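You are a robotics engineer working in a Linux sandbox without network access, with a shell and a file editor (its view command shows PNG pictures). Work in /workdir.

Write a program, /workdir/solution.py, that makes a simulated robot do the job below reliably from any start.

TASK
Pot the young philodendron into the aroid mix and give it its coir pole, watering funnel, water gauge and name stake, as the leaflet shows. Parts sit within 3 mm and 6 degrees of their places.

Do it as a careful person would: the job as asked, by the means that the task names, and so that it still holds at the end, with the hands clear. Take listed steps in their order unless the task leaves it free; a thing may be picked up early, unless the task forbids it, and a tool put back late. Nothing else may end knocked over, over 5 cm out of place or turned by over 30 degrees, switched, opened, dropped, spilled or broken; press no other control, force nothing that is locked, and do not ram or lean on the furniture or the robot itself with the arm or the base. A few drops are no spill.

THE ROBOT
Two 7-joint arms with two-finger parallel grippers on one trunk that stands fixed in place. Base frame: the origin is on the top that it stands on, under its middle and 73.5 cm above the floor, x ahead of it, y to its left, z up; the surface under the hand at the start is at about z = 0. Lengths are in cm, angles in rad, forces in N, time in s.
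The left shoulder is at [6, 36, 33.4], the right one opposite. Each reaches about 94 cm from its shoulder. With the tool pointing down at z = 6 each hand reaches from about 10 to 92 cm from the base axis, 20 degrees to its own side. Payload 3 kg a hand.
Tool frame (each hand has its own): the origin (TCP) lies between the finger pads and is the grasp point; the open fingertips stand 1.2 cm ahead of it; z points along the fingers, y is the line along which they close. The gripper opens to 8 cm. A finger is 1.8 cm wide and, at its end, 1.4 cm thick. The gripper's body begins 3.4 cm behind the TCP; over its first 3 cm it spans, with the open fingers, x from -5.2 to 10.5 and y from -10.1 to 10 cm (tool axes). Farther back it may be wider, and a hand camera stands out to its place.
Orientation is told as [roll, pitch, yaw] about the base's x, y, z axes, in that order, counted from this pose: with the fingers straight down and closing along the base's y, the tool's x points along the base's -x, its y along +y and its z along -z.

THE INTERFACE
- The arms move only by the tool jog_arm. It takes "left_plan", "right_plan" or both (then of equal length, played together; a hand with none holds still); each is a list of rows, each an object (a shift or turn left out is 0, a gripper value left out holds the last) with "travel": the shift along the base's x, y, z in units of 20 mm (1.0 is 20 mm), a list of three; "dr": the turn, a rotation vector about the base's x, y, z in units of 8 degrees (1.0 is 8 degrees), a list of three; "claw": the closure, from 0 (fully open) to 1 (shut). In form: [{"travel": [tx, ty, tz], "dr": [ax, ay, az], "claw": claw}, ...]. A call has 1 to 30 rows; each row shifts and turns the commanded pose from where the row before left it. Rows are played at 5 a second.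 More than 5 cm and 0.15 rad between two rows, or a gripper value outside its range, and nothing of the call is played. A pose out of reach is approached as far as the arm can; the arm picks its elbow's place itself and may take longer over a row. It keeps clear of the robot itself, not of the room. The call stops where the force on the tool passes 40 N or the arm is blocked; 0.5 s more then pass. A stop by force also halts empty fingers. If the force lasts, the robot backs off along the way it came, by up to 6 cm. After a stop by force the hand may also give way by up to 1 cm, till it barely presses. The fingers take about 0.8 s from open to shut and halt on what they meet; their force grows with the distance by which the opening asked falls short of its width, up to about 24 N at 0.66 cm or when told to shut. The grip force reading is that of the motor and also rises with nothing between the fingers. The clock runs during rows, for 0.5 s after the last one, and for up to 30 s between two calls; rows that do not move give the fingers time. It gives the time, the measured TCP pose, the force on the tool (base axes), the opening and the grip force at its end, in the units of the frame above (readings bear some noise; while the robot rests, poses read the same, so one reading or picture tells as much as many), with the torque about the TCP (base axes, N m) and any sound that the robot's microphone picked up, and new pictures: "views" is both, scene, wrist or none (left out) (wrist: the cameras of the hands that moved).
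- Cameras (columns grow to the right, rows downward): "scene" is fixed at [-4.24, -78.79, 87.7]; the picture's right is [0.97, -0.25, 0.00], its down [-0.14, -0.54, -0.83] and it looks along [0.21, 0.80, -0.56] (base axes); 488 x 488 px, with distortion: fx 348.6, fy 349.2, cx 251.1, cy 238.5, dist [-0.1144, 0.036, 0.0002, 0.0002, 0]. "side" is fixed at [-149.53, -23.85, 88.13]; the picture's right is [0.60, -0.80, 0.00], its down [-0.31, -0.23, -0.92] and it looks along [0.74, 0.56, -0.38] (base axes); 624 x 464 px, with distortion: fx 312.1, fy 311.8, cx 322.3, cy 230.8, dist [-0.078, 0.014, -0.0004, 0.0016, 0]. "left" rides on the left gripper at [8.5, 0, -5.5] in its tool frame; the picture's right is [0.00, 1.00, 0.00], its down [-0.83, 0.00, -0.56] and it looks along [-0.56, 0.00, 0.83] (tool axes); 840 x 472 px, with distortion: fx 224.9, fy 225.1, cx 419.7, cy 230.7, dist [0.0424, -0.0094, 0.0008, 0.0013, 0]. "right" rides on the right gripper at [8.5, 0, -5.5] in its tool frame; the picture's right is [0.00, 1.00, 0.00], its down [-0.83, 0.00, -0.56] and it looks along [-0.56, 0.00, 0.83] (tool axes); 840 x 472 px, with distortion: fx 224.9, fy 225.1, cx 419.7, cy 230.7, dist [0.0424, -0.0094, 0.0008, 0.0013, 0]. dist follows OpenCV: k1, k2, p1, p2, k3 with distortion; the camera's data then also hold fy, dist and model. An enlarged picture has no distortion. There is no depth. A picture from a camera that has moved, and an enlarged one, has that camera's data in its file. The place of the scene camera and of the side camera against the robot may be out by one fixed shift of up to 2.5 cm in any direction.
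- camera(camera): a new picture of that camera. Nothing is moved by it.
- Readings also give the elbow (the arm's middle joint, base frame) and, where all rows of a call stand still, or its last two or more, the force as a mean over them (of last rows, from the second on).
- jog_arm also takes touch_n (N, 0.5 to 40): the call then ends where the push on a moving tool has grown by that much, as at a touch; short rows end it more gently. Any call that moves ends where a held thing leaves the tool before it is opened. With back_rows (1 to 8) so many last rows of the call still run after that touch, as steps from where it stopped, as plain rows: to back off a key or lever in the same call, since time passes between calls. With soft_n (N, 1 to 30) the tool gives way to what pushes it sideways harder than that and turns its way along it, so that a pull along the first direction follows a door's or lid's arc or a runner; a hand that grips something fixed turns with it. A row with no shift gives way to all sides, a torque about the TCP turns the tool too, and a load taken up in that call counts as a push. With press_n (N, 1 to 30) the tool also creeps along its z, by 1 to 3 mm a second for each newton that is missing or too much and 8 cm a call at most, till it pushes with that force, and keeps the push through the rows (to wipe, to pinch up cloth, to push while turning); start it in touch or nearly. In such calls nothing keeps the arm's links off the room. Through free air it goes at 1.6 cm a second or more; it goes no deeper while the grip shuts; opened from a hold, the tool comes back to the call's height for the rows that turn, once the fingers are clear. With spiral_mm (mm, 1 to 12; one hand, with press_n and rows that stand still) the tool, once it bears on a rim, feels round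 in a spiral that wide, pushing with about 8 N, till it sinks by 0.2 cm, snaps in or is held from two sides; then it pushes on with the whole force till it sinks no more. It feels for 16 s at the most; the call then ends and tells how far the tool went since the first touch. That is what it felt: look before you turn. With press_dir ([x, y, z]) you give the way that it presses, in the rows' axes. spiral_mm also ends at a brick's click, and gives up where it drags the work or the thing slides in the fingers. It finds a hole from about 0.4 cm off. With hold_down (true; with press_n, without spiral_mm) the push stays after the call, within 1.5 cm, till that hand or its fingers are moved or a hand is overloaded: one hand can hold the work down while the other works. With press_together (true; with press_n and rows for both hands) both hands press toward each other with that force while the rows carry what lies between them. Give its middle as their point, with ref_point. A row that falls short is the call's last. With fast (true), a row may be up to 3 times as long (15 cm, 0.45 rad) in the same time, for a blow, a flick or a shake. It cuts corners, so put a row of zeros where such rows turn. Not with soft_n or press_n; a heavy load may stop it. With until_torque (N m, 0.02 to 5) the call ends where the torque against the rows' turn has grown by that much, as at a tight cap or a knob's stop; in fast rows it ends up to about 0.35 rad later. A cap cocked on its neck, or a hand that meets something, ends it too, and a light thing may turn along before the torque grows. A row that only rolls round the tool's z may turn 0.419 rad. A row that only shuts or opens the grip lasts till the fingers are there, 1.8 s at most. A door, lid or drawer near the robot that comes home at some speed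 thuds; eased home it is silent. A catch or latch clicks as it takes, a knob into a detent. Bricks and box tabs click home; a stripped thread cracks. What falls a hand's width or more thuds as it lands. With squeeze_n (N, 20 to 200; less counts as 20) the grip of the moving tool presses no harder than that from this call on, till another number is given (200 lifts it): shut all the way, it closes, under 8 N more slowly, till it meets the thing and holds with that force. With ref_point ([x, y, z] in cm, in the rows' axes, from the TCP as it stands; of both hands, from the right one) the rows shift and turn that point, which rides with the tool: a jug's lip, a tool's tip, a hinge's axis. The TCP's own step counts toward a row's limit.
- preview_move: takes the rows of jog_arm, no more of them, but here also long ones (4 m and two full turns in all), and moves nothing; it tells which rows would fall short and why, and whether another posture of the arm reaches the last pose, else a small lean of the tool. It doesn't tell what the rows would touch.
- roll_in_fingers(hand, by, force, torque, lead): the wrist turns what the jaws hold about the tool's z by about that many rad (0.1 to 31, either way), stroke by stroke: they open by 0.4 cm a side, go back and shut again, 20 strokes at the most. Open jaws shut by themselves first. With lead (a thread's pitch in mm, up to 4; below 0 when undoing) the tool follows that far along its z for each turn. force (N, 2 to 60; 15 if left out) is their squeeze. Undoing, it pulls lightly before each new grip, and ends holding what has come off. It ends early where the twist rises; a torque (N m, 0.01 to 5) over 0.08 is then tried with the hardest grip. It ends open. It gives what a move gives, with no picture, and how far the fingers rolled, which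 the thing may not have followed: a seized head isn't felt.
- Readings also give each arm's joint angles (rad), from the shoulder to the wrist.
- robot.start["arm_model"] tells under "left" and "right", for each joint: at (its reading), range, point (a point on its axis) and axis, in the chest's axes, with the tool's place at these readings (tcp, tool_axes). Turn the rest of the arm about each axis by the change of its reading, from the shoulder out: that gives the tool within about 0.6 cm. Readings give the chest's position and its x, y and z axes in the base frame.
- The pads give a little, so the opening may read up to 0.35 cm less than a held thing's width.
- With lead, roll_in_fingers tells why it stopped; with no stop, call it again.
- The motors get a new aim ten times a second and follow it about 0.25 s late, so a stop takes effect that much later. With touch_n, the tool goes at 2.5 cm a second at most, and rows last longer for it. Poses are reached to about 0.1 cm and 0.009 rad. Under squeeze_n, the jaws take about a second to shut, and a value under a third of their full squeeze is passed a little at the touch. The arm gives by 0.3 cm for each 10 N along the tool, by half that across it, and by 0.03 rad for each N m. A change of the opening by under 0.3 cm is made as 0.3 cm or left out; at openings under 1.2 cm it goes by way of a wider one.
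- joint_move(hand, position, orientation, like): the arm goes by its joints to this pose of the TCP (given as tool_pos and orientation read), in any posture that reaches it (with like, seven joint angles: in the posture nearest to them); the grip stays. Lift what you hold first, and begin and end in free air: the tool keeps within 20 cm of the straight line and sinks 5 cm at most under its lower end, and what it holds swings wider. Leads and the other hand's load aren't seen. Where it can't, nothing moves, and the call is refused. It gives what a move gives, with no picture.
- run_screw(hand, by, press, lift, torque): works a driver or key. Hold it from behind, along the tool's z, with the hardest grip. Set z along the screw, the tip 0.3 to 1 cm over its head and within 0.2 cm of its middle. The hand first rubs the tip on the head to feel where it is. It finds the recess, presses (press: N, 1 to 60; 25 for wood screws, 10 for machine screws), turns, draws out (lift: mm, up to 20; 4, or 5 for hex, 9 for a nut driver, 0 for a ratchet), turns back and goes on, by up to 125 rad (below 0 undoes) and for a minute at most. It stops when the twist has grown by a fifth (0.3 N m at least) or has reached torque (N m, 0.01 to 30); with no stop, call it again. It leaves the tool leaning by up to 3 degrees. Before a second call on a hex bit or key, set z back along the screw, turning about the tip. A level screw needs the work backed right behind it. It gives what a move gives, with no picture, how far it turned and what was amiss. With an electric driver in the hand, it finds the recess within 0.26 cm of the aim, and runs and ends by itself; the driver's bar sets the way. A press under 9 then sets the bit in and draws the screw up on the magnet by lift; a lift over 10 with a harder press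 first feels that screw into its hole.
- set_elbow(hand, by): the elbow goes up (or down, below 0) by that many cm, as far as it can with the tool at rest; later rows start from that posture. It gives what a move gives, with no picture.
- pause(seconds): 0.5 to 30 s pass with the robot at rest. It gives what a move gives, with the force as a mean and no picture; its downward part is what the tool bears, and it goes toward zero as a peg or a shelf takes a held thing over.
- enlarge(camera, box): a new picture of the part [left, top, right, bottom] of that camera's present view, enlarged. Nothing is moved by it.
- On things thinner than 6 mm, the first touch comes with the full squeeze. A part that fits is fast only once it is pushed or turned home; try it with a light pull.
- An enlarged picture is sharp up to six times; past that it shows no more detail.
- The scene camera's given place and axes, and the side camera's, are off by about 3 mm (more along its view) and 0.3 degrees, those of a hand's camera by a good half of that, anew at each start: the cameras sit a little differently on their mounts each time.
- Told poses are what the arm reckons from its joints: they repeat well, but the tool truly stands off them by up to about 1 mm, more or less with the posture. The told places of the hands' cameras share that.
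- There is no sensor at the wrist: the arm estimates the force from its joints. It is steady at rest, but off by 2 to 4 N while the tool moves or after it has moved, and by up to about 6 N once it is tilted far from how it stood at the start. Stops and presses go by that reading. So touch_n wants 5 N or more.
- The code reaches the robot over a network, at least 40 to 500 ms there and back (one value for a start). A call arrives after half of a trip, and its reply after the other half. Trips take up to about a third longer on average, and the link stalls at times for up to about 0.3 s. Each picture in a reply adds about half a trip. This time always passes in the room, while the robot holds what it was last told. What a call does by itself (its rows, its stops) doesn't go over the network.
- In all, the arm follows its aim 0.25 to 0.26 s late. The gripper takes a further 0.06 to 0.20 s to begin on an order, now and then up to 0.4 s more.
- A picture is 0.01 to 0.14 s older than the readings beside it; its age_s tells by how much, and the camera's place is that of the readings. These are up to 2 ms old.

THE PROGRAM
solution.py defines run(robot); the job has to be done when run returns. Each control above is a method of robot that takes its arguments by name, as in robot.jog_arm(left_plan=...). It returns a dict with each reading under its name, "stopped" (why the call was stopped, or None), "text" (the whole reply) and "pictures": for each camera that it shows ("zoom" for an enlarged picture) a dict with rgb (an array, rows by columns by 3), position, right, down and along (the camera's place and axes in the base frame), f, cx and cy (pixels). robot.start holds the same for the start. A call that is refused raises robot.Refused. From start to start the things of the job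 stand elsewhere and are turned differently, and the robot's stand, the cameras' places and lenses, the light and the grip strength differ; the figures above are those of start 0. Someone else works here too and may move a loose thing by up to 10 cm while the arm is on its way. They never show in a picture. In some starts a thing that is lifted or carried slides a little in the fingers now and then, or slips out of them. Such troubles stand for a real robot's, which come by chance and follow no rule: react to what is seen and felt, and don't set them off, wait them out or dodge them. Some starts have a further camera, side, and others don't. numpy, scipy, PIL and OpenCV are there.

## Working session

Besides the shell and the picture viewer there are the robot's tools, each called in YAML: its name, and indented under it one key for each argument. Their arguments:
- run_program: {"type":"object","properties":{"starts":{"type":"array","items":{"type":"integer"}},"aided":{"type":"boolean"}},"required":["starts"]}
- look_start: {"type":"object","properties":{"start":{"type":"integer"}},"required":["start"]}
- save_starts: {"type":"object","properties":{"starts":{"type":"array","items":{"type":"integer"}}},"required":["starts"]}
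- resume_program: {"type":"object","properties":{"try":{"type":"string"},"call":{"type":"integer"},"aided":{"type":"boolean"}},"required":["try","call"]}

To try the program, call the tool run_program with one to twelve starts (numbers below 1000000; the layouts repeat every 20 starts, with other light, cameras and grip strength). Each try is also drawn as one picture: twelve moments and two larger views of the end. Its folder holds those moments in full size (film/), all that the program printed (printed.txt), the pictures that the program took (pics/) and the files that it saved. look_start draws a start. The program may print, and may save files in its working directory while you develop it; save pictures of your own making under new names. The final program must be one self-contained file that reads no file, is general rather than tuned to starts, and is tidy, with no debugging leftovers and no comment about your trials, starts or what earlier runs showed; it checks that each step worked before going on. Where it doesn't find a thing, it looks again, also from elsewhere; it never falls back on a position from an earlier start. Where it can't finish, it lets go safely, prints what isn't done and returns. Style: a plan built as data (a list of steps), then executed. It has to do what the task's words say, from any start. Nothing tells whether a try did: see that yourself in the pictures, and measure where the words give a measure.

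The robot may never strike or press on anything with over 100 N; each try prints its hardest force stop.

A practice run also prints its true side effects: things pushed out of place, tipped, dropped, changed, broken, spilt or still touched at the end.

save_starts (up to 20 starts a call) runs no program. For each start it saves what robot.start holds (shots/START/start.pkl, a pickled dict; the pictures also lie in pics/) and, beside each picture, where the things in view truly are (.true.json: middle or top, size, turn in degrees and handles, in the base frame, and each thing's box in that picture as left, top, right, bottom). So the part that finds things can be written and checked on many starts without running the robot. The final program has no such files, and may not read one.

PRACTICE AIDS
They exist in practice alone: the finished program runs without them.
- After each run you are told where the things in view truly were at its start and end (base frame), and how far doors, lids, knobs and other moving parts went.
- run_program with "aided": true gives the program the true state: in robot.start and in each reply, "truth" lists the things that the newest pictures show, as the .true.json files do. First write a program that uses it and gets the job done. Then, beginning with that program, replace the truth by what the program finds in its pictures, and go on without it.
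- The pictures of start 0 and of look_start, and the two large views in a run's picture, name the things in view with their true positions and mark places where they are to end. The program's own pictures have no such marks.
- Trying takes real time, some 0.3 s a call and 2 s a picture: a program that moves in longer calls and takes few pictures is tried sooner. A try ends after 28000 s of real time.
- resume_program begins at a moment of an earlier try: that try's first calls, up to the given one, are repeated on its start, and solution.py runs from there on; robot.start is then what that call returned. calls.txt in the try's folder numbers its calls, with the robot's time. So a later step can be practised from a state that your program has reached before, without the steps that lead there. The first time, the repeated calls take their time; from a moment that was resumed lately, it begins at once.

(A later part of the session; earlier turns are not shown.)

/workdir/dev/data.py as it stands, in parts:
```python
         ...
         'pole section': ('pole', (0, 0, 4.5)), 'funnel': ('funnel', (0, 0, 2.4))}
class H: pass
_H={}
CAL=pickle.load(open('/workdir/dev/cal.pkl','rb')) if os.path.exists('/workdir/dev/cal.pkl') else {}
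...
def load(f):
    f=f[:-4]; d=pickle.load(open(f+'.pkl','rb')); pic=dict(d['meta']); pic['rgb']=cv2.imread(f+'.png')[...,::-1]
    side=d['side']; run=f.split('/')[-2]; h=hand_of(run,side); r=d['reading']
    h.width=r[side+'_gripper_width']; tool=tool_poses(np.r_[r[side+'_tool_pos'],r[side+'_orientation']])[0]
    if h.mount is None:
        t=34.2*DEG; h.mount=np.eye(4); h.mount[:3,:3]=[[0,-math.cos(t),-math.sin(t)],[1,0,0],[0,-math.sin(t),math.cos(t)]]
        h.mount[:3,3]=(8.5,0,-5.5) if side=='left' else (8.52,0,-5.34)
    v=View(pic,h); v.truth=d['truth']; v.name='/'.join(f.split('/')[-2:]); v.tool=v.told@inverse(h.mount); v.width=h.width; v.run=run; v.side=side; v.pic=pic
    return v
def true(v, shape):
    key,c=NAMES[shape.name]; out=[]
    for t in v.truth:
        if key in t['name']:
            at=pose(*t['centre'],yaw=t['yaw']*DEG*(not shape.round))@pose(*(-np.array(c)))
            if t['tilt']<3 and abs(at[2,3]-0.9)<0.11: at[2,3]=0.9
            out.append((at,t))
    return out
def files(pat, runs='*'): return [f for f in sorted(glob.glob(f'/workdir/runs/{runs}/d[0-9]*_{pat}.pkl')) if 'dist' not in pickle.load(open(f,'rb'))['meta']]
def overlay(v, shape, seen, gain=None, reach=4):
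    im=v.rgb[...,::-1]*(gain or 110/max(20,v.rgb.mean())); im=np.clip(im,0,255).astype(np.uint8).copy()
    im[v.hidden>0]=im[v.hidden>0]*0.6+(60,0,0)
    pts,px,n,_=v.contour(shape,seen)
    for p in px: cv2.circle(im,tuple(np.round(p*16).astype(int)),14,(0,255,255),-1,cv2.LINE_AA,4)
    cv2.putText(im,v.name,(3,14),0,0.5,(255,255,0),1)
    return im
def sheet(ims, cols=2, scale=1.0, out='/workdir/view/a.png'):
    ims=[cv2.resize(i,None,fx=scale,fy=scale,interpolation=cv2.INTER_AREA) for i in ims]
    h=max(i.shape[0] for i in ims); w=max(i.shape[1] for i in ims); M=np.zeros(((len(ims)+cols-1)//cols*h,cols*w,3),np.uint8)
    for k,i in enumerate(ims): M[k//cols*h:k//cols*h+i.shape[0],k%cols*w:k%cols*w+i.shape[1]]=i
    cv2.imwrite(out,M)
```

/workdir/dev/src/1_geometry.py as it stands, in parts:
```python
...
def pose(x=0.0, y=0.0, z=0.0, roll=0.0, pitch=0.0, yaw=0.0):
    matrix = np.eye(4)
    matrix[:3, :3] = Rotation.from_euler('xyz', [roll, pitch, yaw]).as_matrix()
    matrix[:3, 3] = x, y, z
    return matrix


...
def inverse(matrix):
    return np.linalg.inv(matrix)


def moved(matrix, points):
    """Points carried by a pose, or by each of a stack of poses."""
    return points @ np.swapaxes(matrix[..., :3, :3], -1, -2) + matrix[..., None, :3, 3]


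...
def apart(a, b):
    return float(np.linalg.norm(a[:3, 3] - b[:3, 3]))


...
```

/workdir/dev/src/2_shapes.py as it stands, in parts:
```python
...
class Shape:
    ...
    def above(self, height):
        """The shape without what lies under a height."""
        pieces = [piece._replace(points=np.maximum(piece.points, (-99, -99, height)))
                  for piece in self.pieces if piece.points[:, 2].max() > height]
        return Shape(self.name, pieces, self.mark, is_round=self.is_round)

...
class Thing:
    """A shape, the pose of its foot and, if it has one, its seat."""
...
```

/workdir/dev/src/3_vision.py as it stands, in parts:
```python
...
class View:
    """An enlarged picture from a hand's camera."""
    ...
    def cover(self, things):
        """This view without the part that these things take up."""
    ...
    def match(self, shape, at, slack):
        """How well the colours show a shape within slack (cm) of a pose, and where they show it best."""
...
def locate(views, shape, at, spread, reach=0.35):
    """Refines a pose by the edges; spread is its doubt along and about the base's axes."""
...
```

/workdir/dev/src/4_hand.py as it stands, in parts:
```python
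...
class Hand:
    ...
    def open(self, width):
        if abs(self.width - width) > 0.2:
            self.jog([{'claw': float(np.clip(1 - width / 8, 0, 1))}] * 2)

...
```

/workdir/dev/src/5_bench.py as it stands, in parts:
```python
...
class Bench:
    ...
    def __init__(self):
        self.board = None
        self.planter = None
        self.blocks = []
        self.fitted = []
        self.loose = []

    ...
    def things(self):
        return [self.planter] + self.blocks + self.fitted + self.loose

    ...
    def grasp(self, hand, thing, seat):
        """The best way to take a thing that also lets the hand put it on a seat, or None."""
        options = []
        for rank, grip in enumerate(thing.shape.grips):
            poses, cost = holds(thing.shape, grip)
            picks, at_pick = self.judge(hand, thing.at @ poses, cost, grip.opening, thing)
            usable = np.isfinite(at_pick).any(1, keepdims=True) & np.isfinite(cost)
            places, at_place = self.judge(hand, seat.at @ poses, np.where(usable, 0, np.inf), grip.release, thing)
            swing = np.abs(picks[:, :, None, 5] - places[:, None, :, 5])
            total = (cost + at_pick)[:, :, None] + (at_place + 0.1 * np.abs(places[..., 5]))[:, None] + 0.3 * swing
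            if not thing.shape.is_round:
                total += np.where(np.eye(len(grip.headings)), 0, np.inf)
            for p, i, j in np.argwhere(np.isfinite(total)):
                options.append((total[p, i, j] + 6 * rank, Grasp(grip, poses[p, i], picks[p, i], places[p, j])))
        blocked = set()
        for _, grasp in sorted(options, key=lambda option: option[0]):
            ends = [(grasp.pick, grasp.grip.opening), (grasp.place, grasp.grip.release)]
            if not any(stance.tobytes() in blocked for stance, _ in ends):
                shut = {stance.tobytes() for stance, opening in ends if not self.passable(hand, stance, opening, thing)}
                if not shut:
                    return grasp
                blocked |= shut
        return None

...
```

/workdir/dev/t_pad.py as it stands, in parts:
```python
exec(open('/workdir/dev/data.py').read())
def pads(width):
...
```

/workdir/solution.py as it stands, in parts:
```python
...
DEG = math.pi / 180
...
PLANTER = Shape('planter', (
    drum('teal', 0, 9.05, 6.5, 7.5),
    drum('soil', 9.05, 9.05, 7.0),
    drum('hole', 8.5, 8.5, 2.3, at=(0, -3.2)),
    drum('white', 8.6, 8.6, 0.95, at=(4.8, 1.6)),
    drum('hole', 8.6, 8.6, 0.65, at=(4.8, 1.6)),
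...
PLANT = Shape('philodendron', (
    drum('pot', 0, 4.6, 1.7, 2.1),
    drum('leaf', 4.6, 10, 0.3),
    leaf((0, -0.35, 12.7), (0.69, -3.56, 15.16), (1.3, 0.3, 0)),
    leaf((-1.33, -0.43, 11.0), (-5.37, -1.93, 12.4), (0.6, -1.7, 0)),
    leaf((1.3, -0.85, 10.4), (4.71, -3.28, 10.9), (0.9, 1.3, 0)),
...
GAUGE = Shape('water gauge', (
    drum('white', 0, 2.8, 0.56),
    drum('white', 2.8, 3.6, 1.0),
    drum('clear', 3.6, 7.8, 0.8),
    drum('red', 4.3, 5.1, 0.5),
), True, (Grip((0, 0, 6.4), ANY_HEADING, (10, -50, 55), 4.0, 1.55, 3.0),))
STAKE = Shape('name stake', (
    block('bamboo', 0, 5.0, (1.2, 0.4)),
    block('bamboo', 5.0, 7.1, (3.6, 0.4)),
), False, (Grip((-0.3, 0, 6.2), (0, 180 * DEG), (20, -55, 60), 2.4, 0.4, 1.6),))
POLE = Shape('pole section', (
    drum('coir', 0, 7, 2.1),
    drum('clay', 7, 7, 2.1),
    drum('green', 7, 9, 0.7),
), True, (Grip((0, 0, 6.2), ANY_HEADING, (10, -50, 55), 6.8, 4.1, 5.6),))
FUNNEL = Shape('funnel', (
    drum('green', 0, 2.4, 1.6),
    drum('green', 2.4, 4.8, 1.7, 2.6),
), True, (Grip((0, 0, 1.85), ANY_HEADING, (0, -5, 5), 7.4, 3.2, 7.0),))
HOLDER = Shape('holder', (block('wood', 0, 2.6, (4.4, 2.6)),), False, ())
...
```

View /workdir/view/a.png

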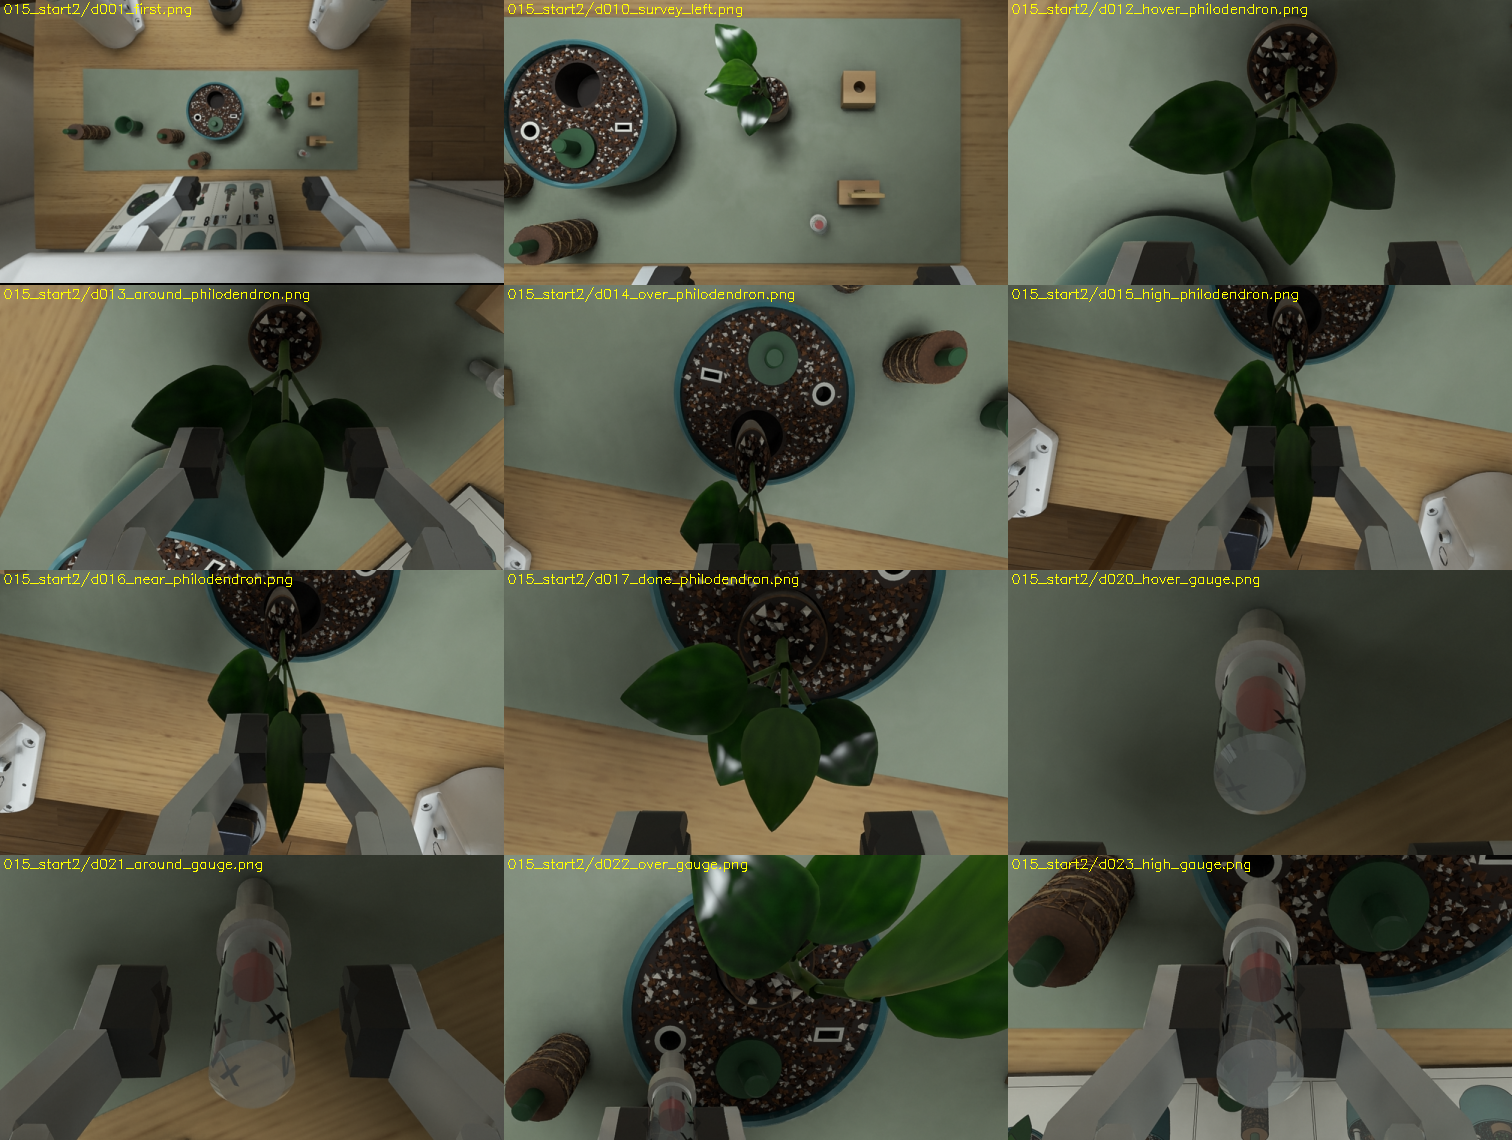

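```bash
cd /workdir; for r in runs/012* runs/013* runs/014* runs/015*; do echo == $r; grep -v "^$" $r/printed.txt | cut -c1-170 | head -24; done; ls view pics | head -40
```

```text
== runs/012_start0
philodendron pick [37.9 20.2 14.6] [10. 87.] place [  10. -168.] w 1.81
   SLID gripped [ 0.3 -0.1  0. ] tool [ 0.08 -0.3   0.02] tilt 3 w 1.81
   SLID lifted [ 0.03  0.04 -0.05] tool [-0.05 -0.03  0.04] tilt 2 w 1.22
   stopped 76 stopped in row 16 (left hand): the force on the tool changed by as much as was asked; the 
   placed gap 0.04 [-0.01 -0.02  0.  ] 0 -96.0
gauge pick [48.5 39.6  7.3] [15. -0.] place [15.  0.] w 1.55
   PLANTER MOVED {'name': 'glazed planter', 'centre': [34.9, 3.5, 6.4], 'size': [15.0, 15.0, 11.0], 'yaw': -90.0, 'tilt': 0, 'foot_top_z': [0.9, 11.9]}
   placed gap 0.01 [ 0. -0. -0.] 0 
stake pick [43.1 33.8  7.6] [40. 90.] place [40. 90.] w 0.41
   SLID lifted [-0.13  0.   -0.05] tool [-0.03  0.13  0.04] tilt 0 w 0.41
   stopped 139 stopped in row 16 (left hand): the force on the tool changed by as much as was asked; the 
   placed gap 0.08 [-0.1   0.    0.05] 0 -90.0
pole pick [49.  -4.8  7.1] [10. 15.] place [10. 30.] w 4.14
   stopped 173 stopped in row 12 (right hand): the force on the tool changed by as much as was asked; the
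   placed gap -0.00 [ 0. -0.  0.] 0 
pole pick [ 36.5 -17.2   7.1] [10.  0.] place [10.  0.] w 4.14
   stopped 205 stopped in row 13 (right hand): the force on the tool changed by as much as was asked; the
   placed gap 0.00 [ 0. -0.  0.] 0 
pole pick [ 48.5 -24.5   7.1] [10.  0.] place [10.  0.] w 4.14
   stopped 227 stopped in row 4 (right hand): the held thing left the tool; the commanded pose is now the
TROUBLE third pole section the arm was stopped on its way
funnel pick [ 38.8 -30.    2.9] [-10.  60.] place [-10.  60.] w 3.22
   placed gap -0.21 [0.  0.1 4. ] 9 
time 469.8 calls 264 pics 75
== runs/012_start5
philodendron pick [30.1 26.  14.6] [40. 25.] place [  40. -168.] w 1.82
   SLID gripped [ 0.1  -0.13 -0.  ] tool [-0.03 -0.16 -0.02] tilt 2 w 1.82
   SLID lifted [ 0.18 -0.11  0.05] tool [-0.05 -0.18 -0.12] tilt 3 w 1.31
   SLID high [-0.49  0.7  -0.02] tool [-0.26 -0.79 -0.2 ] tilt 9 w 1.92
   stopped 77 stopped in row 16 (left hand): the force on the tool changed by as much as was asked; the 
   STUCK 0.34
   spiral time: 142.1|left_tool_pos: [25.8, 2.58, 20.6]|left_orientation: [0.005, 0.684, -2.942]|left_force: [-4.5, 1.7, 8.7]|left_mean force: [1.29, 2.23, 7.7]|left_ft_t
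   placed gap 0.34 [0.04 0.06 0.  ] 0 -100.0
gauge pick [30.9 36.7  7.3] [35. 15.] place [35. 15.] w 1.55
   stopped 110 stopped in row 15 (left hand): the force on the tool changed by as much as was asked; the 
   placed gap 0.03 [ 0.1 -0.  -0. ] 0 
stake pick [38.1 33.8  7.6] [40. 90.] place [40. 90.] w 0.42
   SLID lifted [-0.15 -0.01 -0.06] tool [-0.03  0.15  0.05] tilt 1 w 0.42
   stopped 142 stopped in row 16 (left hand): the force on the tool changed by as much as was asked; the 
   placed gap 0.08 [-0.1   0.    0.05] 0 -90.0
pole pick [45.7  5.4  7.1] [ 10. -15.] place [10. 30.] w 4.13
   placed gap -0.01 [ 0. -0.  0.] 0 
pole pick [ 31.7 -11.1   7.1] [ 15. -45.] place [ 15. -45.] w 4.14
   placed gap -0.02 [0.  0.1 0. ] 0 
pole pick [ 26.1 -33.3   7.1] [45.  0.] place [45.  0.] w 4.13
   placed gap -0.03 [0.  0.1 0. ] 0 
   MOVED [ 40.1 -20.5   0.9] {'name': 'watering funnel', 'centre': [37.8, -10.9, 3.3], 'size': [5.2, 5.2, 4.8], 'yaw': 174.0, 'tilt': 0, 'foot_top_z': [0.9, 5.7]}
funnel pick [ 37.8 -10.9   2.9] [ 0. 90.] place [ 0. 90.] w 3.33
   placed gap -0.04 [ 0.  -0.   4.4] 0 
== runs/013_start16
   stopped 12 stopped in row 7 (left hand): the force on the tool passed its limit at 40 N (the readings
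Traceback (most recent call last):
  File "solution.py", line 716, in run
    hand.open(opening); job.travel(hand, pre); hand.settle()
                        ~~~~~~~~~~^^^^^^^^^^^
  File "solution.py", line 557, in travel
    raise Trouble('the arm was stopped on its way')
<run_path>.Trouble: the arm was stopped on its way
== runs/014_start16
l23 around off [0. 0. 0.] dyaw 0 tilt 0 w 4.4 0.1 [1.9, -0.9, 0.3]
l23 gripped off [ 0. -0. -0.] dyaw 0 tilt 0 w 2.32 0.7 [2.3, -0.9, 0.3]
   stopped 29 stopped in row 8 (left hand): the held thing left the tool; the commanded pose is now the 
l23 lifted off [-1.42 -1.27 -8.05] dyaw -7 tilt 0 w 2.3 0.0 [1.4, -1.5, 2.3]
l23 back off [-1.39 -1.23 -1.03] dyaw -7 tilt 0 w 2.3 0.1 [1.5, -2.6, 0.5]
l23 free off [-1.32 -1.21  0.  ] dyaw -7 tilt 0 w 4.4 0.1 [2.0, -0.5, 0.4]
l20 around off [0. 0. 0.] dyaw 0 tilt 0 w 4.4 0.1 [1.1, -0.9, 1.6]
l20 gripped off [-0.1  0.1 -0. ] dyaw 0 tilt 1 w 2.08 2.2 [0.3, -0.8, 1.1]
l20 lifted off [-0.57 -0.21 -0.02] dyaw -3 tilt 4 w 2.05 1.5 [0.7, -1.5, 1.2]
l20 back off [-0.67 -0.33  0.02] dyaw -2 tilt 5 w 2.05 1.3 [1.1, -1.9, 0.9]
   stopped 67 stopped in row 6 (left hand): the force on the tool changed by as much as was asked; the c
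l20 free off [-1.07 -0.63  0.  ] dyaw -4 tilt 0 w 4.37 0.0 [0.3, -1.4, 0.6]
   stopped 83 stopped in row 7 (left hand): the force on the tool changed by as much as was asked; the c
lshut around off [0. 0. 0.] dyaw 0 tilt 0 w 4.37 0.0 [0.0, -2.7, 1.1]
lshut gripped off [ 0.01 -0.16  0.  ] dyaw -2 tilt 1 w 1.32 19.3 [-0.6, -2.7, -0.7]
lshut lifted off [ 0.1  -0.34  0.03] dyaw -4 tilt 3 w 1.19 17.9 [0.6, -1.2, -0.3]
lshut back off [ 0.21 -0.53  0.1 ] dyaw -5 tilt 4 w 1.16 18.0 [2.9, -1.6, 0.7]
   stopped 96 stopped in row 6 (left hand): the force on the tool changed by as much as was asked; the c
lshut free off [ 0.24 -1.12  0.  ] dyaw -7 tilt 0 w 4.37 0.1 [0.1, -2.3, 0.1]
l22 blocked
s83 around off [0. 0. 0.] dyaw 0 tilt 0 w 2.38 0.0 [-0.1, 0.7, 2.3]
s83 gripped off [0. 0. 0.] dyaw 0 tilt 1 w 0.3 18.7 [-0.6, 2.0, 4.2]
s83 lifted off [-0.08  0.15  0.02] dyaw 2 tilt 2 w 0.35 17.0 [-1.3, -0.7, 0.1]
s83 back off [-0.09  0.15  0.  ] dyaw 3 tilt 4 w 0.35 20.8 [-1.1, 0.8, 1.6]
== runs/014_start3
l23 blocked
l20 blocked
lshut blocked
   short [-0.01  0.   -3.91  0.   -0.    0.  ]
   short [ 0.    0.   -3.91  0.   -0.    0.  ]
l22 blocked
s83 blocked
== runs/015_start1
[31.3, 12.07, 18.03] [31.26, 12.05, 26.42] around_philodendron   stopped 65 stopped in row 7 (left hand): the held thing left the tool; the commanded pose is now the 
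SLIP plant in its pocket w 0.0
   TILTED {'name': 'young philodendron', 'centre': [39.5, 16.7, 5.6], 'size': [10.1, 8.1, 15.2], 'yaw': 94.0, 'tilt': 58, 'foot_top_z': [-3.9, 15.1]}
   TILTED {'name': 'bamboo name stake', 'centre': [43.1, 18.7, 4.9], 'size': [3.6, 0.4, 7.1], 'yaw': -90.0, 'tilt': 6, 'foot_top_z': [1.2, 8.6]}
   LYING {'name': 'young philodendron', 'centre': [39.5, 16.7, 5.6], 'size': [10.1, 8.1, 15.2], 'yaw': 94.0, 'tilt': 58, 'foot_top_z': [-3.9, 15.1]}
TROUBLE plant in its pocket lying
   TILTED {'name': 'young philodendron', 'centre': [39.5, 16.7, 5.6], 'size': [10.1, 8.1, 15.2], 'yaw': 94.0, 'tilt': 58, 'foot_top_z': [-3.9, 15.1]}
   TILTED {'name': 'bamboo name stake', 'centre': [43.1, 18.7, 4.9], 'size': [3.6, 0.4, 7.1], 'yaw': -90.0, 'tilt': 6, 'foot_top_z': [1.2, 8.6]}
   TILTED {'name': 'young philodendron', 'centre': [39.5, 16.7, 5.6], 'size': [10.1, 8.1, 15.2], 'yaw': 94.0, 'tilt': 58, 'foot_top_z': [-3.9, 15.1]}
   TILTED {'name': 'bamboo name stake', 'centre': [43.1, 18.7, 4.9], 'size': [3.6, 0.4, 7.1], 'yaw': -90.0, 'tilt': 6, 'foot_top_z': [1.2, 8.6]}
   LYING {'name': 'bamboo name stake', 'centre': [43.1, 18.7, 4.9], 'size': [3.6, 0.4, 7.1], 'yaw': -90.0, 'tilt': 6, 'foot_top_z': [1.2, 8.6]}
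TROUBLE name stake in the slot lying
   TILTED {'name': 'young philodendron', 'centre': [39.5, 16.7, 5.6], 'size': [10.1, 8.1, 15.2], 'yaw': 94.0, 'tilt': 58, 'foot_top_z': [-3.9, 15.1]}
   TILTED {'name': 'bamboo name stake', 'centre': [43.1, 18.7, 4.9], 'size': [3.6, 0.4, 7.1], 'yaw': -90.0, 'tilt': 6, 'foot_top_z': [1.2, 8.6]}
   STUCK 1.72
   spiral [ 0.35  0.1  -0.49] None head pan, tilt: [-0.225, 1.096]
pole p10 gap 1.72 [ 0.3 -0.1  0. ] 0 
   TILTED {'name': 'young philodendron', 'centre': [39.6, 16.7, 5.6], 'size': [10.1, 8.1, 15.2], 'yaw': 94.0, 'tilt': 58, 'foot_top_z': [-3.9, 15.1]}
   TILTED {'name': 'bamboo name stake', 'centre': [43.1, 18.7, 4.9], 'size': [3.6, 0.4, 7.1], 'yaw': -90.0, 'tilt': 6, 'foot_top_z': [1.2, 8.6]}
   PLANTER MOVED {'name': 'glazed planter', 'centre': [35.3, -11.4, 6.4], 'size': [15.0, 15.0, 11.0], 'yaw': -93.0, 'tilt': 0, 'foot_top_z': [0.9, 11.9]}
   STUCK 1.96
   spiral [ 0.44  0.16 -0.45] None head pan, tilt: [-0.225, 1.096]
pole p10 gap 1.96 [ 0.4 -0.1  0. ] 0 
   TILTED {'name': 'young philodendron', 'centre': [39.6, 16.7, 5.6], 'size': [10.1, 8.1, 15.2], 'yaw': 94.0, 'tilt': 58, 'foot_top_z': [-3.9, 15.1]}
== runs/015_start2
   SLID [-0.12  0.29 -0.03] z 0.00 tilt 0 dyaw -5 w 1.2
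philodendron p15 gap 0.00 [0.09 0.08 0.  ] 0 -96.0
stake p40 gap 0.05 [-0.1   0.    0.05] 1 -90.0
time 510.6 calls 269 pics 65
== runs/015_start3
   MOVED at 5.5 [37.3 20.8  0.9] [42.7, 24.6, 8.5]
philodendron p0 gap 0.06 [ 0.09 -0.02  0.  ] 0 -96.0
   STUCK 2.6
   spiral [-0.2  -0.08 -0.23] None chest axes: [[1.0, 0.0, 0.0001], [0.0, 1.0, 0.0], [-0.0001, 0.0, 1.0]]
gauge p30 gap 2.60 [-0.1 -0.2 -0. ] 0 
   PLANTER MOVED {'name': 'glazed planter', 'centre': [30.4, 3.4, 6.4], 'size': [15.0, 15.0, 11.0], 'yaw': -97.0, 'tilt': 0, 'foot_top_z': [0.9, 11.9]}
   STUCK 3.05
   spiral [0.04 0.03 2.78] None chest axes: [[1.0, 0.0, 0.0001], [0.0, 1.0, 0.0], [-0.0001, 0.0, 1.0]]
stake p40 gap 3.05 [ 0.   -0.3   3.05] 0 -90.0
   PLANTER MOVED {'name': 'glazed planter', 'centre': [30.4, 3.4, 6.4], 'size': [15.0, 15.0, 11.0], 'yaw': -97.0, 'tilt': 0, 'foot_top_z': [0.9, 11.9]}
   STUCK 1.99
[33.44, 3.52, 18.12] [33.85, 3.17, 15.96] near_pole   stopped 179 stopped in row 3 (right hand): it sank and bears again, or is held from two sides; the com
   >> 179 heard: thud
   spiral [ 0.42 -0.34 -0.17] stopped in row 3 (right hand): it sank and bears again, or is held from two sides; the commanded pose is now the measured one stopped in row
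pole p10 gap 1.99 [ 0.4 -0.5  0. ] 0 
   TILTED {'name': 'bamboo name stake', 'centre': [40.1, 12.2, 1.1], 'size': [3.6, 0.4, 7.1], 'yaw': -96.0, 'tilt': 90, 'foot_top_z': [0.9, 1.4]}
   PLANTER MOVED {'name': 'glazed planter', 'centre': [30.4, 3.4, 6.4], 'size': [15.0, 15.0, 11.0], 'yaw': -97.0, 'tilt': 0, 'foot_top_z': [0.9, 11.9]}
   STUCK 2.01
[33.42, 3.46, 25.1] [33.74, 3.04, 22.91] near_pole   stopped 211 stopped in row 3 (right hand): it sank and bears again, or is held from two sides; the com
   spiral [ 0.37 -0.42 -0.18] stopped in row 3 (right hand): it sank and bears again, or is held from two sides; the commanded pose is now the measured one stopped in row
pole p10 gap 2.01 [ 0.4 -0.5  0. ] 0 
   TILTED {'name': 'bamboo name stake', 'centre': [40.1, 12.2, 1.1], 'size': [3.6, 0.4, 7.1], 'yaw': -96.0, 'tilt': 90, 'foot_top_z': [0.9, 1.4]}
   PLANTER MOVED {'name': 'glazed planter', 'centre': [30.4, 3.4, 6.4], 'size': [15.0, 15.0, 11.0], 'yaw': -97.0, 'tilt': 0, 'foot_top_z': [0.9, 11.9]}
   STUCK 2.01
== runs/015_start4
   MOVED at 5.5 [46.7 15.7  0.9] [39.7, 11.5, 8.5]
   SLID [-0.26  0.17 -0.08] z 0.04 tilt 0 dyaw -6 w 1.08
philodendron p10 gap 0.09 [0.18 0.05 0.  ] 0 -97.0
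   short [-0.1  -0.09 -4.28  0.   -0.    0.  ]
   short [ -0.03   0.03 -11.75   0.    -0.    -0.  ]
   LOST [(array([[ 1. ,  0. ,  0. , 38.4],
       [ 0. ,  1. ,  0. , -1.5],
       [ 0. ,  0. ,  1. ,  9.9],
       [ 0. ,  0. ,  0. ,  1. ]]), {'name': 'coir pole section', 'centre': [38.4, -1.5, 14.4], 'size': [4.2, 4.2, 9.0], 'yaw': -167.0, 'tilt': 0, 'foot_top_z': [9.9, 18.9
       [  0. ,   1. ,   0. , -25.2],
       [  0. ,   0. ,   1. ,   0.9],
       [  0. ,   0. ,   0. ,   1. ]]), {'name': 'coir pole section', 'centre': [33.8, -25.2, 5.4], 'size': [4.2, 4.2, 9.0], 'yaw': 16.0, 'tilt': 0, 'foot_top_z': [0.9, 9.
       [ 0. ,  1. ,  0. , -1.5],
       [ 0. ,  0. ,  1. , 16.9],
       [ 0. ,  0. ,  0. ,  1. ]]), {'name': 'coir pole section', 'centre': [38.4, -1.5, 21.4], 'size': [4.2, 4.2, 9.0], 'yaw': 78.0, 'tilt': 0, 'foot_top_z': [16.9, 25.9]
   short [-0.05 -0.05 -4.26 -0.   -0.   -0.  ]
   short [ -0.04  -0.04 -11.74  -0.    -0.    -0.  ]
   LOST [(array([[ 1. ,  0. ,  0. , 38.4],
       [ 0. ,  1. ,  0. , -1.5],
       [ 0. ,  0. ,  1. ,  9.9],
       [ 0. ,  0. ,  0. ,  1. ]]), {'name': 'coir pole section', 'centre': [38.4, -1.5, 14.4], 'size': [4.2, 4.2, 9.0], 'yaw': -167.0, 'tilt': 0, 'foot_top_z': [9.9, 18.9
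       [  0. ,   1. ,   0. , -25.2],
       [  0. ,   0. ,   1. ,   0.9],
       [  0. ,   0. ,   0. ,   1. ]]), {'name': 'coir pole section', 'centre': [33.8, -25.2, 5.4], 'size': [4.2, 4.2, 9.0], 'yaw': 16.0, 'tilt': 0, 'foot_top_z': [0.9, 9.
== runs/015_start6
   SLID [ 0.03 -0.21  0.01] z -0.03 tilt 2 dyaw -1 w 1.73
   STUCK 1.07
[30.33, 2.92, 21.29] [30.29, 3.13, 20.28] near_philodendron   stopped 75 stopped in row 3 (left hand): the force on the tool passed its limit at 40 N (the readings
   spiral [-0.03  0.28  0.06] stopped in row 3 (left hand): the force on the tool passed its limit at 40 N (the readings are from after the stop); the commanded pose is n
philodendron p-25 gap 1.07 [0.04 0.1  0.  ] 0 -89.0
   short [-0.06  0.   -2.32 -0.    0.   -0.  ]
   short [-0.06 -0.01 -9.83 -0.    0.   -0.  ]
   LOST [(array([[ 1. ,  0. ,  0. , 36.8],
       [ 0. ,  1. ,  0. , 36.7],
       [ 0. ,  0. ,  1. ,  0.9],
       [ 0. ,  0. ,  0. ,  1. ]]), {'name': 'water gauge', 'centre': [36.8, 36.7, 4.8], 'size': [2.0, 2.0, 7.8], 'yaw': 123.0, 'tilt': 0, 'foot_top_z': [0.9, 8.7]})]
   short [ 0.02 -0.08 -2.72 -0.   -0.01 -0.01]
   short [  0.     0.03 -10.07   0.     0.     0.  ]
   LOST [(array([[ 1. ,  0. ,  0. , 36.8],
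       [ 0. ,  1. ,  0. , 36.7],
       [ 0. ,  0. ,  1. ,  0.9],
       [ 0. ,  0. ,  0. ,  1. ]]), {'name': 'water gauge', 'centre': [36.8, 36.7, 4.8], 'size': [2.0, 2.0, 7.8], 'yaw': 123.0, 'tilt': 0, 'foot_top_z': [0.9, 8.7]})]
   short [ 0.   -0.01 -2.58  0.   -0.    0.  ]
   short [  0.    -0.02 -10.09   0.    -0.     0.  ]
   LOST [(array([[ 1. ,  0. ,  0. , 36.8],
       [ 0. ,  1. ,  0. , 36.7],
       [ 0. ,  0. ,  1. ,  0.9],
       [ 0. ,  0. ,  0. ,  1. ]]), {'name': 'water gauge', 'centre': [36.8, 36.7, 4.8], 'size': [2.0, 2.0, 7.8], 'yaw': 123.0, 'tilt': 0, 'foot_top_z': [0.9, 8.7]})]
stake p50 gap 0.08 [-0.1   0.    0.05] 2 -90.0
== runs/015_start7
philodendron p15 gap -0.03 [ 0.09 -0.12  0.  ] 0 -96.0
   STUCK 2.86
   spiral [ 0.01  0.01 -0.22] None chest axes: [[1.0, 0.0, 0.0001], [0.0, 1.0, 0.0], [-0.0001, 0.0, 1.0]]
   short [ 4.44 11.47 -1.12  0.02 -0.02 -2.87]
   PLANTER MOVED {'name': 'glazed planter', 'centre': [29.7, 3.5, 6.4], 'size': [15.0, 15.0, 11.0], 'yaw': -93.0, 'tilt': 0, 'foot_top_z': [0.9, 11.9]}
   SLID [-0.2   0.07 -0.04] z -0.02 tilt 2 dyaw 0 w 4.11
   STUCK 4.73
   spiral [ -4.34 -10.69  -3.24] None chest axes: [[1.0, 0.0, 0.0], [0.0, 1.0, 0.0], [0.0, 0.0, 1.0]]
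pole p15 gap 4.73 [ -4.  -10.2  -9. ] 0 
   short [ 11.3  -11.1    8.71   0.11   0.29  -2.88]
   short [-0.21  1.83 -0.82  0.12 -0.63 -1.26]
   short [ 0.06  1.75 -7.53  0.15 -0.55 -1.11]
[29.33, -6.73, 7.13] [29.4, -6.72, 10.58] around_pole   stopped 201 stopped in row 5 (right hand): the held thing left the tool; the commanded pose is now the
SLIP second pole section w 3.23
   short [ 1.115e+01 -1.224e+01  8.090e+00  1.000e-02  9.100e-01 -1.510e+00]
   short [ 4.04  9.51  4.43  0.01  0.01 -0.01]
   PLANTER MOVED {'name': 'glazed planter', 'centre': [29.7, 3.5, 6.4], 'size': [15.0, 15.0, 11.0], 'yaw': -93.0, 'tilt': 0, 'foot_top_z': [0.9, 11.9]}
pole p-20 gap -0.01 [  3.2 -15.5 -16. ] 0 
   short [ 10.15 -15.88   6.45   0.03   0.96  -1.53]
   TILTED {'name': 'coir pole section', 'centre': [27.6, -15.5, 3.0], 'size': [4.2, 4.2, 9.0], 'yaw': -7.0, 'tilt': 90, 'foot_top_z': [0.1, 5.9]}
   short [ 4.74 -6.06 -2.14  0.04  0.52 -1.62]
   short [ 4.51 -5.69 -9.47  0.04  0.52 -1.57]
   short [ 6.380e+00  1.461e+01  2.675e+01  0.000e+00  2.000e-02 -1.520e+00]
   LOST [(array([[  1. ,   0. ,   0. ,  27.6],
pics:

view:
a.png
b.png
b0.png
b1.png
c.png
funnel.png
gauge.png
plant.png
pole.png
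stake.png
```

```bash
cd /workdir; python - <<'E'
import pickle,glob,collections
W=collections.defaultdict(list)
for f in sorted(glob.glob('runs/01[25]*/d*_near_*.pkl')):
    d=pickle.load(open(f,'rb')); W[f.split('_')[-1]].append((d['reading'][d['side']+'_gripper_width'],d['reading'][d['side']+'_grasp_force']))
for k in W: print(k,W[k])
log=pickle.load(open('runs/015_start1/log.pkl','rb'))
for tag,r in log:
    if r.get('stopped'): print(tag, r['stopped'][:200]); 
print(log[40][1]['text'])
E
```

```text
philodendron.pkl [(1.18, 16.1), (1.89, 20.2), (1.18, 17.0), (1.19, 17.7), (1.08, 25.1), (1.68, 18.4), (1.19, 16.2)]
gauge.pkl [(1.55, 20.7), (1.55, 16.6), (1.56, 17.5), (1.55, 17.9), (1.54, 18.2), (1.56, 18.5), (1.54, 18.7)]
stake.pkl [(0.41, 23.8), (0.42, 25.7), (0.42, 19.8), (0.42, 19.3), (0.43, 24.9), (0.41, 22.7), (0.42, 19.7)]
pole.pkl [(4.14, 18.9), (4.14, 19.1), (4.13, 17.9), (4.14, 17.6), (4.13, 17.5), (4.16, 16.1), (4.16, 16.0), (4.12, 16.4), (4.15, 19.4), (4.15, 19.1), (4.15, 19.6), (4.12, 17.7), (4.15, 18.1), (4.14, 17.2), (4.15, 19.9), (4.13, 19.7), (4.12, 17.3), (4.14, 16.7), (4.11, 19.4), (4.11, 18.5)]
funnel.pkl [(3.18, 18.4), (3.31, 18.2), (3.15, 18.0), (3.13, 17.8), (3.14, 19.9), (3.17, 17.7)]
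around_philodendron stopped in row 7 (left hand): the held thing left the tool; the commanded pose is now the measured one
near_gauge stopped in row 15 (left hand): the force on the tool changed by as much as was asked; the commanded pose now lies on the row's line, as far along as the tool got
near_pole stopped in row 7 (right hand): the force on the tool changed by as much as was asked; the commanded pose now lies on the row's line, as far along as the tool got
near_pole stopped in row 6 (right hand): the force on the tool changed by as much as was asked; the commanded pose now lies on the row's line, as far along as the tool got
near_pole stopped in row 6 (right hand): the force on the tool changed by as much as was asked; the commanded pose now lies on the row's line, as far along as the tool got
time: 87.0
left_tool_pos: [46.04, 11.55, 29.93]
left_orientation: [-0.004, 0.595, -0.002]
left_force: [-1.3, 0.8, 5.1]
left_ft_torque: [-0.18, -0.37, -0.07]
left_gripper_width: 8.0
left_grasp_force: 0.0
left_joint angles: [0.853, 0.141, -0.433, 1.962, 0.286, 1.609, 0.337]
left_elbow: [16.39, 29.29, 63.62]
right_tool_pos: [38.03, -48.0, 37.91]
right_orientation: [0.002, -0.004, 0.0]
right_force: [-0.3, 1.1, 0.2]
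right_ft_torque: [-0.27, -0.01, 0.06]
right_gripper_width: 8.0
right_grasp_force: 0.0
right_joint angles: [-0.035, -0.716, -0.272, 2.58, -0.185, 1.262, -0.185]
right_elbow: [-8.8, -37.72, 62.51]
left joints allow a turn about the tool's z of: [4.014, -1.745]
chest position: [0.0, 0.0, 33.39]
chest axes: [[1.0, 0.0, 0.0], [0.0, 1.0, 0.0], [0.0, 0.0, 1.0]]
head pan, tilt: [-0.225, 1.096]
```

```bash
cd /workdir; python - <<'E'
import re
p='dev/src/5_bench.py'; s=open(p).read()
s=s.replace("        self.blocks = []\n","").replace("[self.planter] + self.blocks + self.fitted + self.loose","[self.planter] + self.fitted + self.loose")
open(p,'w').write(s)
p='dev/data.py'; s=open(p).read()
s=s.replace("class H: pass","class H:\n    lens=property(lambda h: h.mount@h.correction)")
s=s.replace("v=View(pic,h);","h.tool=tool; v=View(pic,h);").replace("shape.round","shape.is_round")
open(p,'w').write(s)
E
cat > dev/t_sight.py <<'E'
exec(open('/workdir/dev/data.py').read())
from collections import defaultdict
R=defaultdict(list); rng=np.random.default_rng(0)
for S,key in ((PLANT,'philodendron'),(GAUGE,'gauge'),(STAKE,'stake'),(POLE,'pole'),(FUNNEL,'funnel')):
  for stage in ('hover','around'):
    for f in files(f'{stage}_{key}'):
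        if (f.split('/')[-2],'left') not in CAL: continue
        v=load(f); T=[a for a,u in true(v,S) if u['tilt']<3 and a[2,3]<2]
        if not T: continue
        a=min(T,key=lambda a:apart(a,v.tool))
        if np.hypot(*(a-v.tool)[:2,3])>1.8+(S is PLANT): continue
        shape=S.above(2.15) if S is STAKE else S
        for off in (0.3,2.0,3.5,6):
            t=rng.uniform(0,6.3); g=pose(off*math.cos(t),off*math.sin(t))@a
            sc,at=v.match(shape,g,1.0)
            su,at=locate([v],shape,at,[.4,.4,.03,1e-4,1e-4,1e-4 if S.is_round else .1])
            e=apart(at,a)
            R[key,stage,'ok' if e<.35 else 'bad',off<1].append((sc,su,sc*su,e))
for k in sorted(R): print(k,len(R[k]),np.percentile(R[k],[0,50,100],axis=0).T.round(2).tolist())
E
python dev/t_sight.py
```

```text
('funnel', 'around', 'bad', False) 25 [[-0.01, 0.12, 0.33], [0.0, 0.08, 0.3], [-0.0, 0.0, 0.04], [0.41, 2.73, 7.21]]
('funnel', 'around', 'bad', True) 4 [[0.37, 0.39, 0.42], [0.08, 0.1, 0.36], [0.03, 0.04, 0.14], [0.58, 1.4, 1.78]]
('funnel', 'around', 'ok', False) 2 [[0.28, 0.32, 0.37], [0.17, 0.5, 0.84], [0.05, 0.18, 0.31], [0.06, 0.18, 0.31]]
('funnel', 'around', 'ok', True) 5 [[0.48, 0.7, 0.74], [0.74, 0.77, 0.84], [0.36, 0.54, 0.57], [0.06, 0.11, 0.11]]
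('funnel', 'hover', 'bad', False) 23 [[-0.02, 0.08, 0.43], [0.0, 0.06, 0.17], [-0.0, 0.0, 0.07], [0.38, 2.39, 8.26]]
('funnel', 'hover', 'ok', False) 4 [[0.22, 0.39, 0.41], [0.13, 0.16, 0.71], [0.03, 0.06, 0.27], [0.09, 0.28, 0.35]]
('funnel', 'hover', 'ok', True) 9 [[0.63, 0.77, 0.83], [0.69, 0.75, 0.78], [0.45, 0.57, 0.65], [0.03, 0.09, 0.14]]
('gauge', 'around', 'bad', False) 29 [[-0.02, 0.03, 0.32], [0.0, 0.09, 0.71], [-0.0, 0.0, 0.09], [0.37, 3.62, 7.54]]
('gauge', 'around', 'ok', False) 1 [[0.12, 0.12, 0.12], [0.13, 0.13, 0.13], [0.02, 0.02, 0.02], [0.31, 0.31, 0.31]]
('gauge', 'around', 'ok', True) 10 [[0.42, 0.7, 0.75], [0.52, 0.68, 0.8], [0.28, 0.41, 0.55], [0.03, 0.06, 0.1]]
('gauge', 'hover', 'bad', False) 30 [[-0.01, 0.03, 0.33], [0.0, 0.03, 0.2], [-0.0, 0.0, 0.06], [0.43, 4.04, 6.87]]
('gauge', 'hover', 'ok', True) 10 [[0.54, 0.73, 0.82], [0.52, 0.64, 0.8], [0.28, 0.44, 0.57], [0.03, 0.05, 0.13]]
('philodendron', 'around', 'bad', False) 22 [[-0.03, 0.14, 0.39], [0.04, 0.1, 0.16], [-0.0, 0.01, 0.06], [0.54, 2.23, 7.08]]
('philodendron', 'around', 'ok', False) 2 [[0.36, 0.36, 0.36], [0.18, 0.37, 0.56], [0.06, 0.13, 0.2], [0.05, 0.16, 0.28]]
('philodendron', 'around', 'ok', True) 8 [[0.49, 0.6, 0.65], [0.49, 0.56, 0.61], [0.24, 0.33, 0.39], [0.04, 0.06, 0.11]]
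('philodendron', 'hover', 'bad', False) 21 [[-0.08, 0.16, 0.45], [0.03, 0.1, 0.15], [-0.01, 0.01, 0.07], [0.38, 2.33, 7.57]]
('philodendron', 'hover', 'ok', False) 3 [[0.44, 0.46, 0.51], [0.2, 0.51, 0.6], [0.09, 0.24, 0.31], [0.05, 0.08, 0.31]]
('philodendron', 'hover', 'ok', True) 8 [[0.57, 0.64, 0.66], [0.54, 0.59, 0.61], [0.32, 0.36, 0.41], [0.03, 0.08, 0.12]]
('pole', 'around', 'bad', False) 71 [[-0.01, 0.1, 0.42], [0.0, 0.09, 0.27], [-0.0, 0.01, 0.11], [0.47, 2.29, 7.7]]
('pole', 'around', 'ok', False) 13 [[0.37, 0.5, 0.53], [0.22, 0.52, 0.58], [0.11, 0.25, 0.29], [0.03, 0.1, 0.27]]
('pole', 'around', 'ok', True) 28 [[0.43, 0.62, 0.89], [0.48, 0.54, 0.66], [0.2, 0.33, 0.57], [0.02, 0.09, 0.2]]
('pole', 'hover', 'bad', False) 66 [[-0.01, 0.05, 0.46], [0.0, 0.07, 0.2], [-0.0, 0.0, 0.08], [0.44, 2.66, 7.89]]
('pole', 'hover', 'ok', False) 15 [[0.3, 0.48, 0.63], [0.13, 0.55, 0.7], [0.04, 0.27, 0.34], [0.05, 0.1, 0.31]]
('pole', 'hover', 'ok', True) 27 [[0.55, 0.72, 0.89], [0.51, 0.56, 0.7], [0.3, 0.42, 0.6], [0.05, 0.08, 0.19]]
('stake', 'around', 'bad', False) 21 [[-0.0, 0.03, 0.52], [0.0, 0.0, 0.67], [-0.0, 0.0, 0.25], [0.43, 2.62, 6.68]]
('stake', 'around', 'ok', True) 7 [[0.65, 0.67, 0.71], [0.51, 0.56, 0.67], [0.34, 0.38, 0.48], [0.13, 0.15, 0.17]]
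('stake', 'hover', 'bad', False) 21 [[0.0, 0.05, 0.48], [0.0, 0.01, 0.45], [0.0, 0.0, 0.15], [0.85, 2.8, 6.0]]
('stake', 'hover', 'ok', True) 7 [[0.63, 0.65, 0.68], [0.34, 0.43, 0.54], [0.22, 0.28, 0.35], [0.06, 0.13, 0.14]]
```

```bash
cd /workdir; cat > dev/t_s2.py <<'E'
exec(open('/workdir/dev/data.py').read())
ims=[]
for stage in ('top','hover','around'):
    for f in files(f'{stage}_stake'):
        if (f.split('/')[-2],'left') not in CAL: continue
        v=load(f); a,u=true(v,STAKE)[0]
        shape=STAKE.above(2.15)
        su,at=locate([v],shape,pose(.1,.2)@a,[.4,.4,.03,1e-4,1e-4,.1])
        su2,at2=locate([v],shape,pose(.1,.2)@a,[.4,.4,.03,.04,.04,.1])
        ref=true(load(files('calib_left',v.run)[0]),PLANTER)[0][0]; x,y=ref[:2,3]
        h=pose(x+8,y+30,.9,yaw=-90*DEG)
        su3,h2=locate([v.cover([Thing(shape,a)])],HOLDER,h,[.4,.4,.03,1e-4,1e-4,.1])
        print(v.name,u['centre'],u['tilt'],'%.2f'%su,(at-a)[:3,3],'%.2f'%su2,moved(at2,np.array([[0,0,3.55]]))[0]-u['centre'],at2[:2,2]/DEG,'%.2f'%su3,(h2-h)[:3,3])
        if len(ims)<12 and v.run in('015_start2','015_start6'): ims.append(overlay(v,shape,inverse(v.camera)@at))
sheet(ims,3,0.6)
E
python dev/t_s2.py
```

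```text
015_start2/d027_top_stake [43.1, 28.5, 4.9] 2 0.76 [ 0.08 -0.05 -0.  ] 0.77 [ 0.081 -0.012 -0.001] [-0.006 -0.811] 0.90 [-0.053 -0.08  -0.   ]
015_start3/d029_top_stake [38.1, 33.5, 4.9] 2 0.73 [ 0.061  0.03  -0.   ] 0.74 [ 0.068  0.061 -0.001] [-0.109 -0.671] 0.87 [-0.083  0.011 -0.001]
015_start4/d029_top_stake [43.1, 28.5, 4.9] 2 0.63 [ 0.136  0.014 -0.   ] 0.64 [ 0.127  0.047 -0.   ] [ 0.146 -0.659] 0.90 [ 0.015 -0.003  0.   ]
015_start6/d034_top_stake [43.1, 33.5, 4.9] 2 0.76 [ 0.125  0.072 -0.   ] 0.77 [ 0.116  0.092 -0.   ] [ 0.186 -0.348] 0.90 [-0.013 -0.088  0.001]
015_start7/d027_top_stake [38.1, 33.5, 4.9] 2 0.66 [ 0.072  0.001 -0.001] 0.67 [ 0.082  0.023 -0.001] [-0.131 -0.713] 0.90 [-0.063 -0.021  0.   ]
012_start0/d032_hover_stake [43.1, 33.5, 4.9] 2 0.34 [ 0.136 -0.019  0.003] 0.35 [ 0.148  0.125 -0.005] [-0.14  -2.541] 0.92 [ 0.019 -0.022 -0.01 ]
012_start5/d032_hover_stake [38.1, 33.5, 4.9] 2 0.39 [ 0.137 -0.024  0.001] 0.65 [-0.005 -0.095 -0.001] [2.534 1.23 ] 0.88 [ 0.114 -0.025 -0.02 ]
015_start2/d028_hover_stake [43.1, 28.5, 4.9] 2 0.43 [ 0.087 -0.081  0.   ] 0.43 [ 0.081 -0.07   0.   ] [ 0.106 -0.231] 0.90 [-0.056 -0.085 -0.012]
015_start3/d030_hover_stake [38.1, 33.5, 4.9] 2 0.54 [ 0.045 -0.044  0.   ] 0.67 [-0.121 -0.101 -0.001] [2.759 1.019] 0.85 [-0.112 -0.041 -0.018]
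015_start4/d030_hover_stake [43.1, 28.5, 4.9] 2 0.37 [ 0.138 -0.019  0.003] 0.37 [ 0.123 -0.024  0.004] [0.252 0.051] 0.92 [ 0.012 -0.022 -0.008]
015_start6/d035_hover_stake [43.1, 33.5, 4.9] 2 0.47 [ 0.115 -0.067 -0.002] 0.47 [ 0.057 -0.028 -0.001] [ 0.859 -0.701] 0.89 [-0.04  -0.085 -0.022]
015_start7/d028_hover_stake [38.1, 33.5, 4.9] 2 0.45 [ 0.056 -0.068  0.005] 0.55 [ 0.115  0.076 -0.008] [-1.465 -2.461] 0.92 [-0.078 -0.065 -0.011]
012_start0/d033_around_stake [43.1, 33.5, 4.9] 2 0.51 [ 0.161 -0.059  0.006] 0.66 [ 0.038 -0.048 -0.001] [ 2.163 -0.138] 0.86 [ 0.035 -0.047 -0.006]
012_start5/d033_around_stake [38.1, 33.5, 4.9] 2 0.56 [ 0.14  -0.074 -0.002] 0.59 [ 0.111 -0.046 -0.001] [ 0.464 -0.637] 0.91 [ 0.107 -0.071 -0.006]
015_start2/d029_around_stake [43.1, 28.5, 4.9] 2 0.54 [ 0.075 -0.102  0.003] 0.54 [ 0.037 -0.088  0.003] [ 0.63  -0.289] 0.87 [-0.065 -0.089 -0.01 ]
015_start3/d031_around_stake [38.1, 33.5, 4.9] 2 0.69 [0.063 0.136 0.001] 0.69 [0.082 0.142 0.001] [-0.313 -0.185] 0.79 [-0.105 -0.103 -0.012]
015_start4/d031_around_stake [43.1, 28.5, 4.9] 2 0.53 [ 0.129 -0.071  0.003] 0.54 [ 0.084 -0.047  0.002] [ 0.743 -0.464] 0.85 [ 0.005 -0.06  -0.008]
015_start6/d036_around_stake [43.1, 33.5, 4.9] 2 0.67 [ 0.133 -0.104  0.003] 0.67 [ 0.126 -0.05   0.003] [ 0.129 -1.064] 0.86 [-0.019 -0.105 -0.026]
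015_start7/d029_around_stake [38.1, 33.5, 4.9] 2 0.55 [0.053 0.111 0.002] 0.55 [0.072 0.121 0.002] [-0.304 -0.29 ] 0.87 [-0.084 -0.103 -0.012]
```

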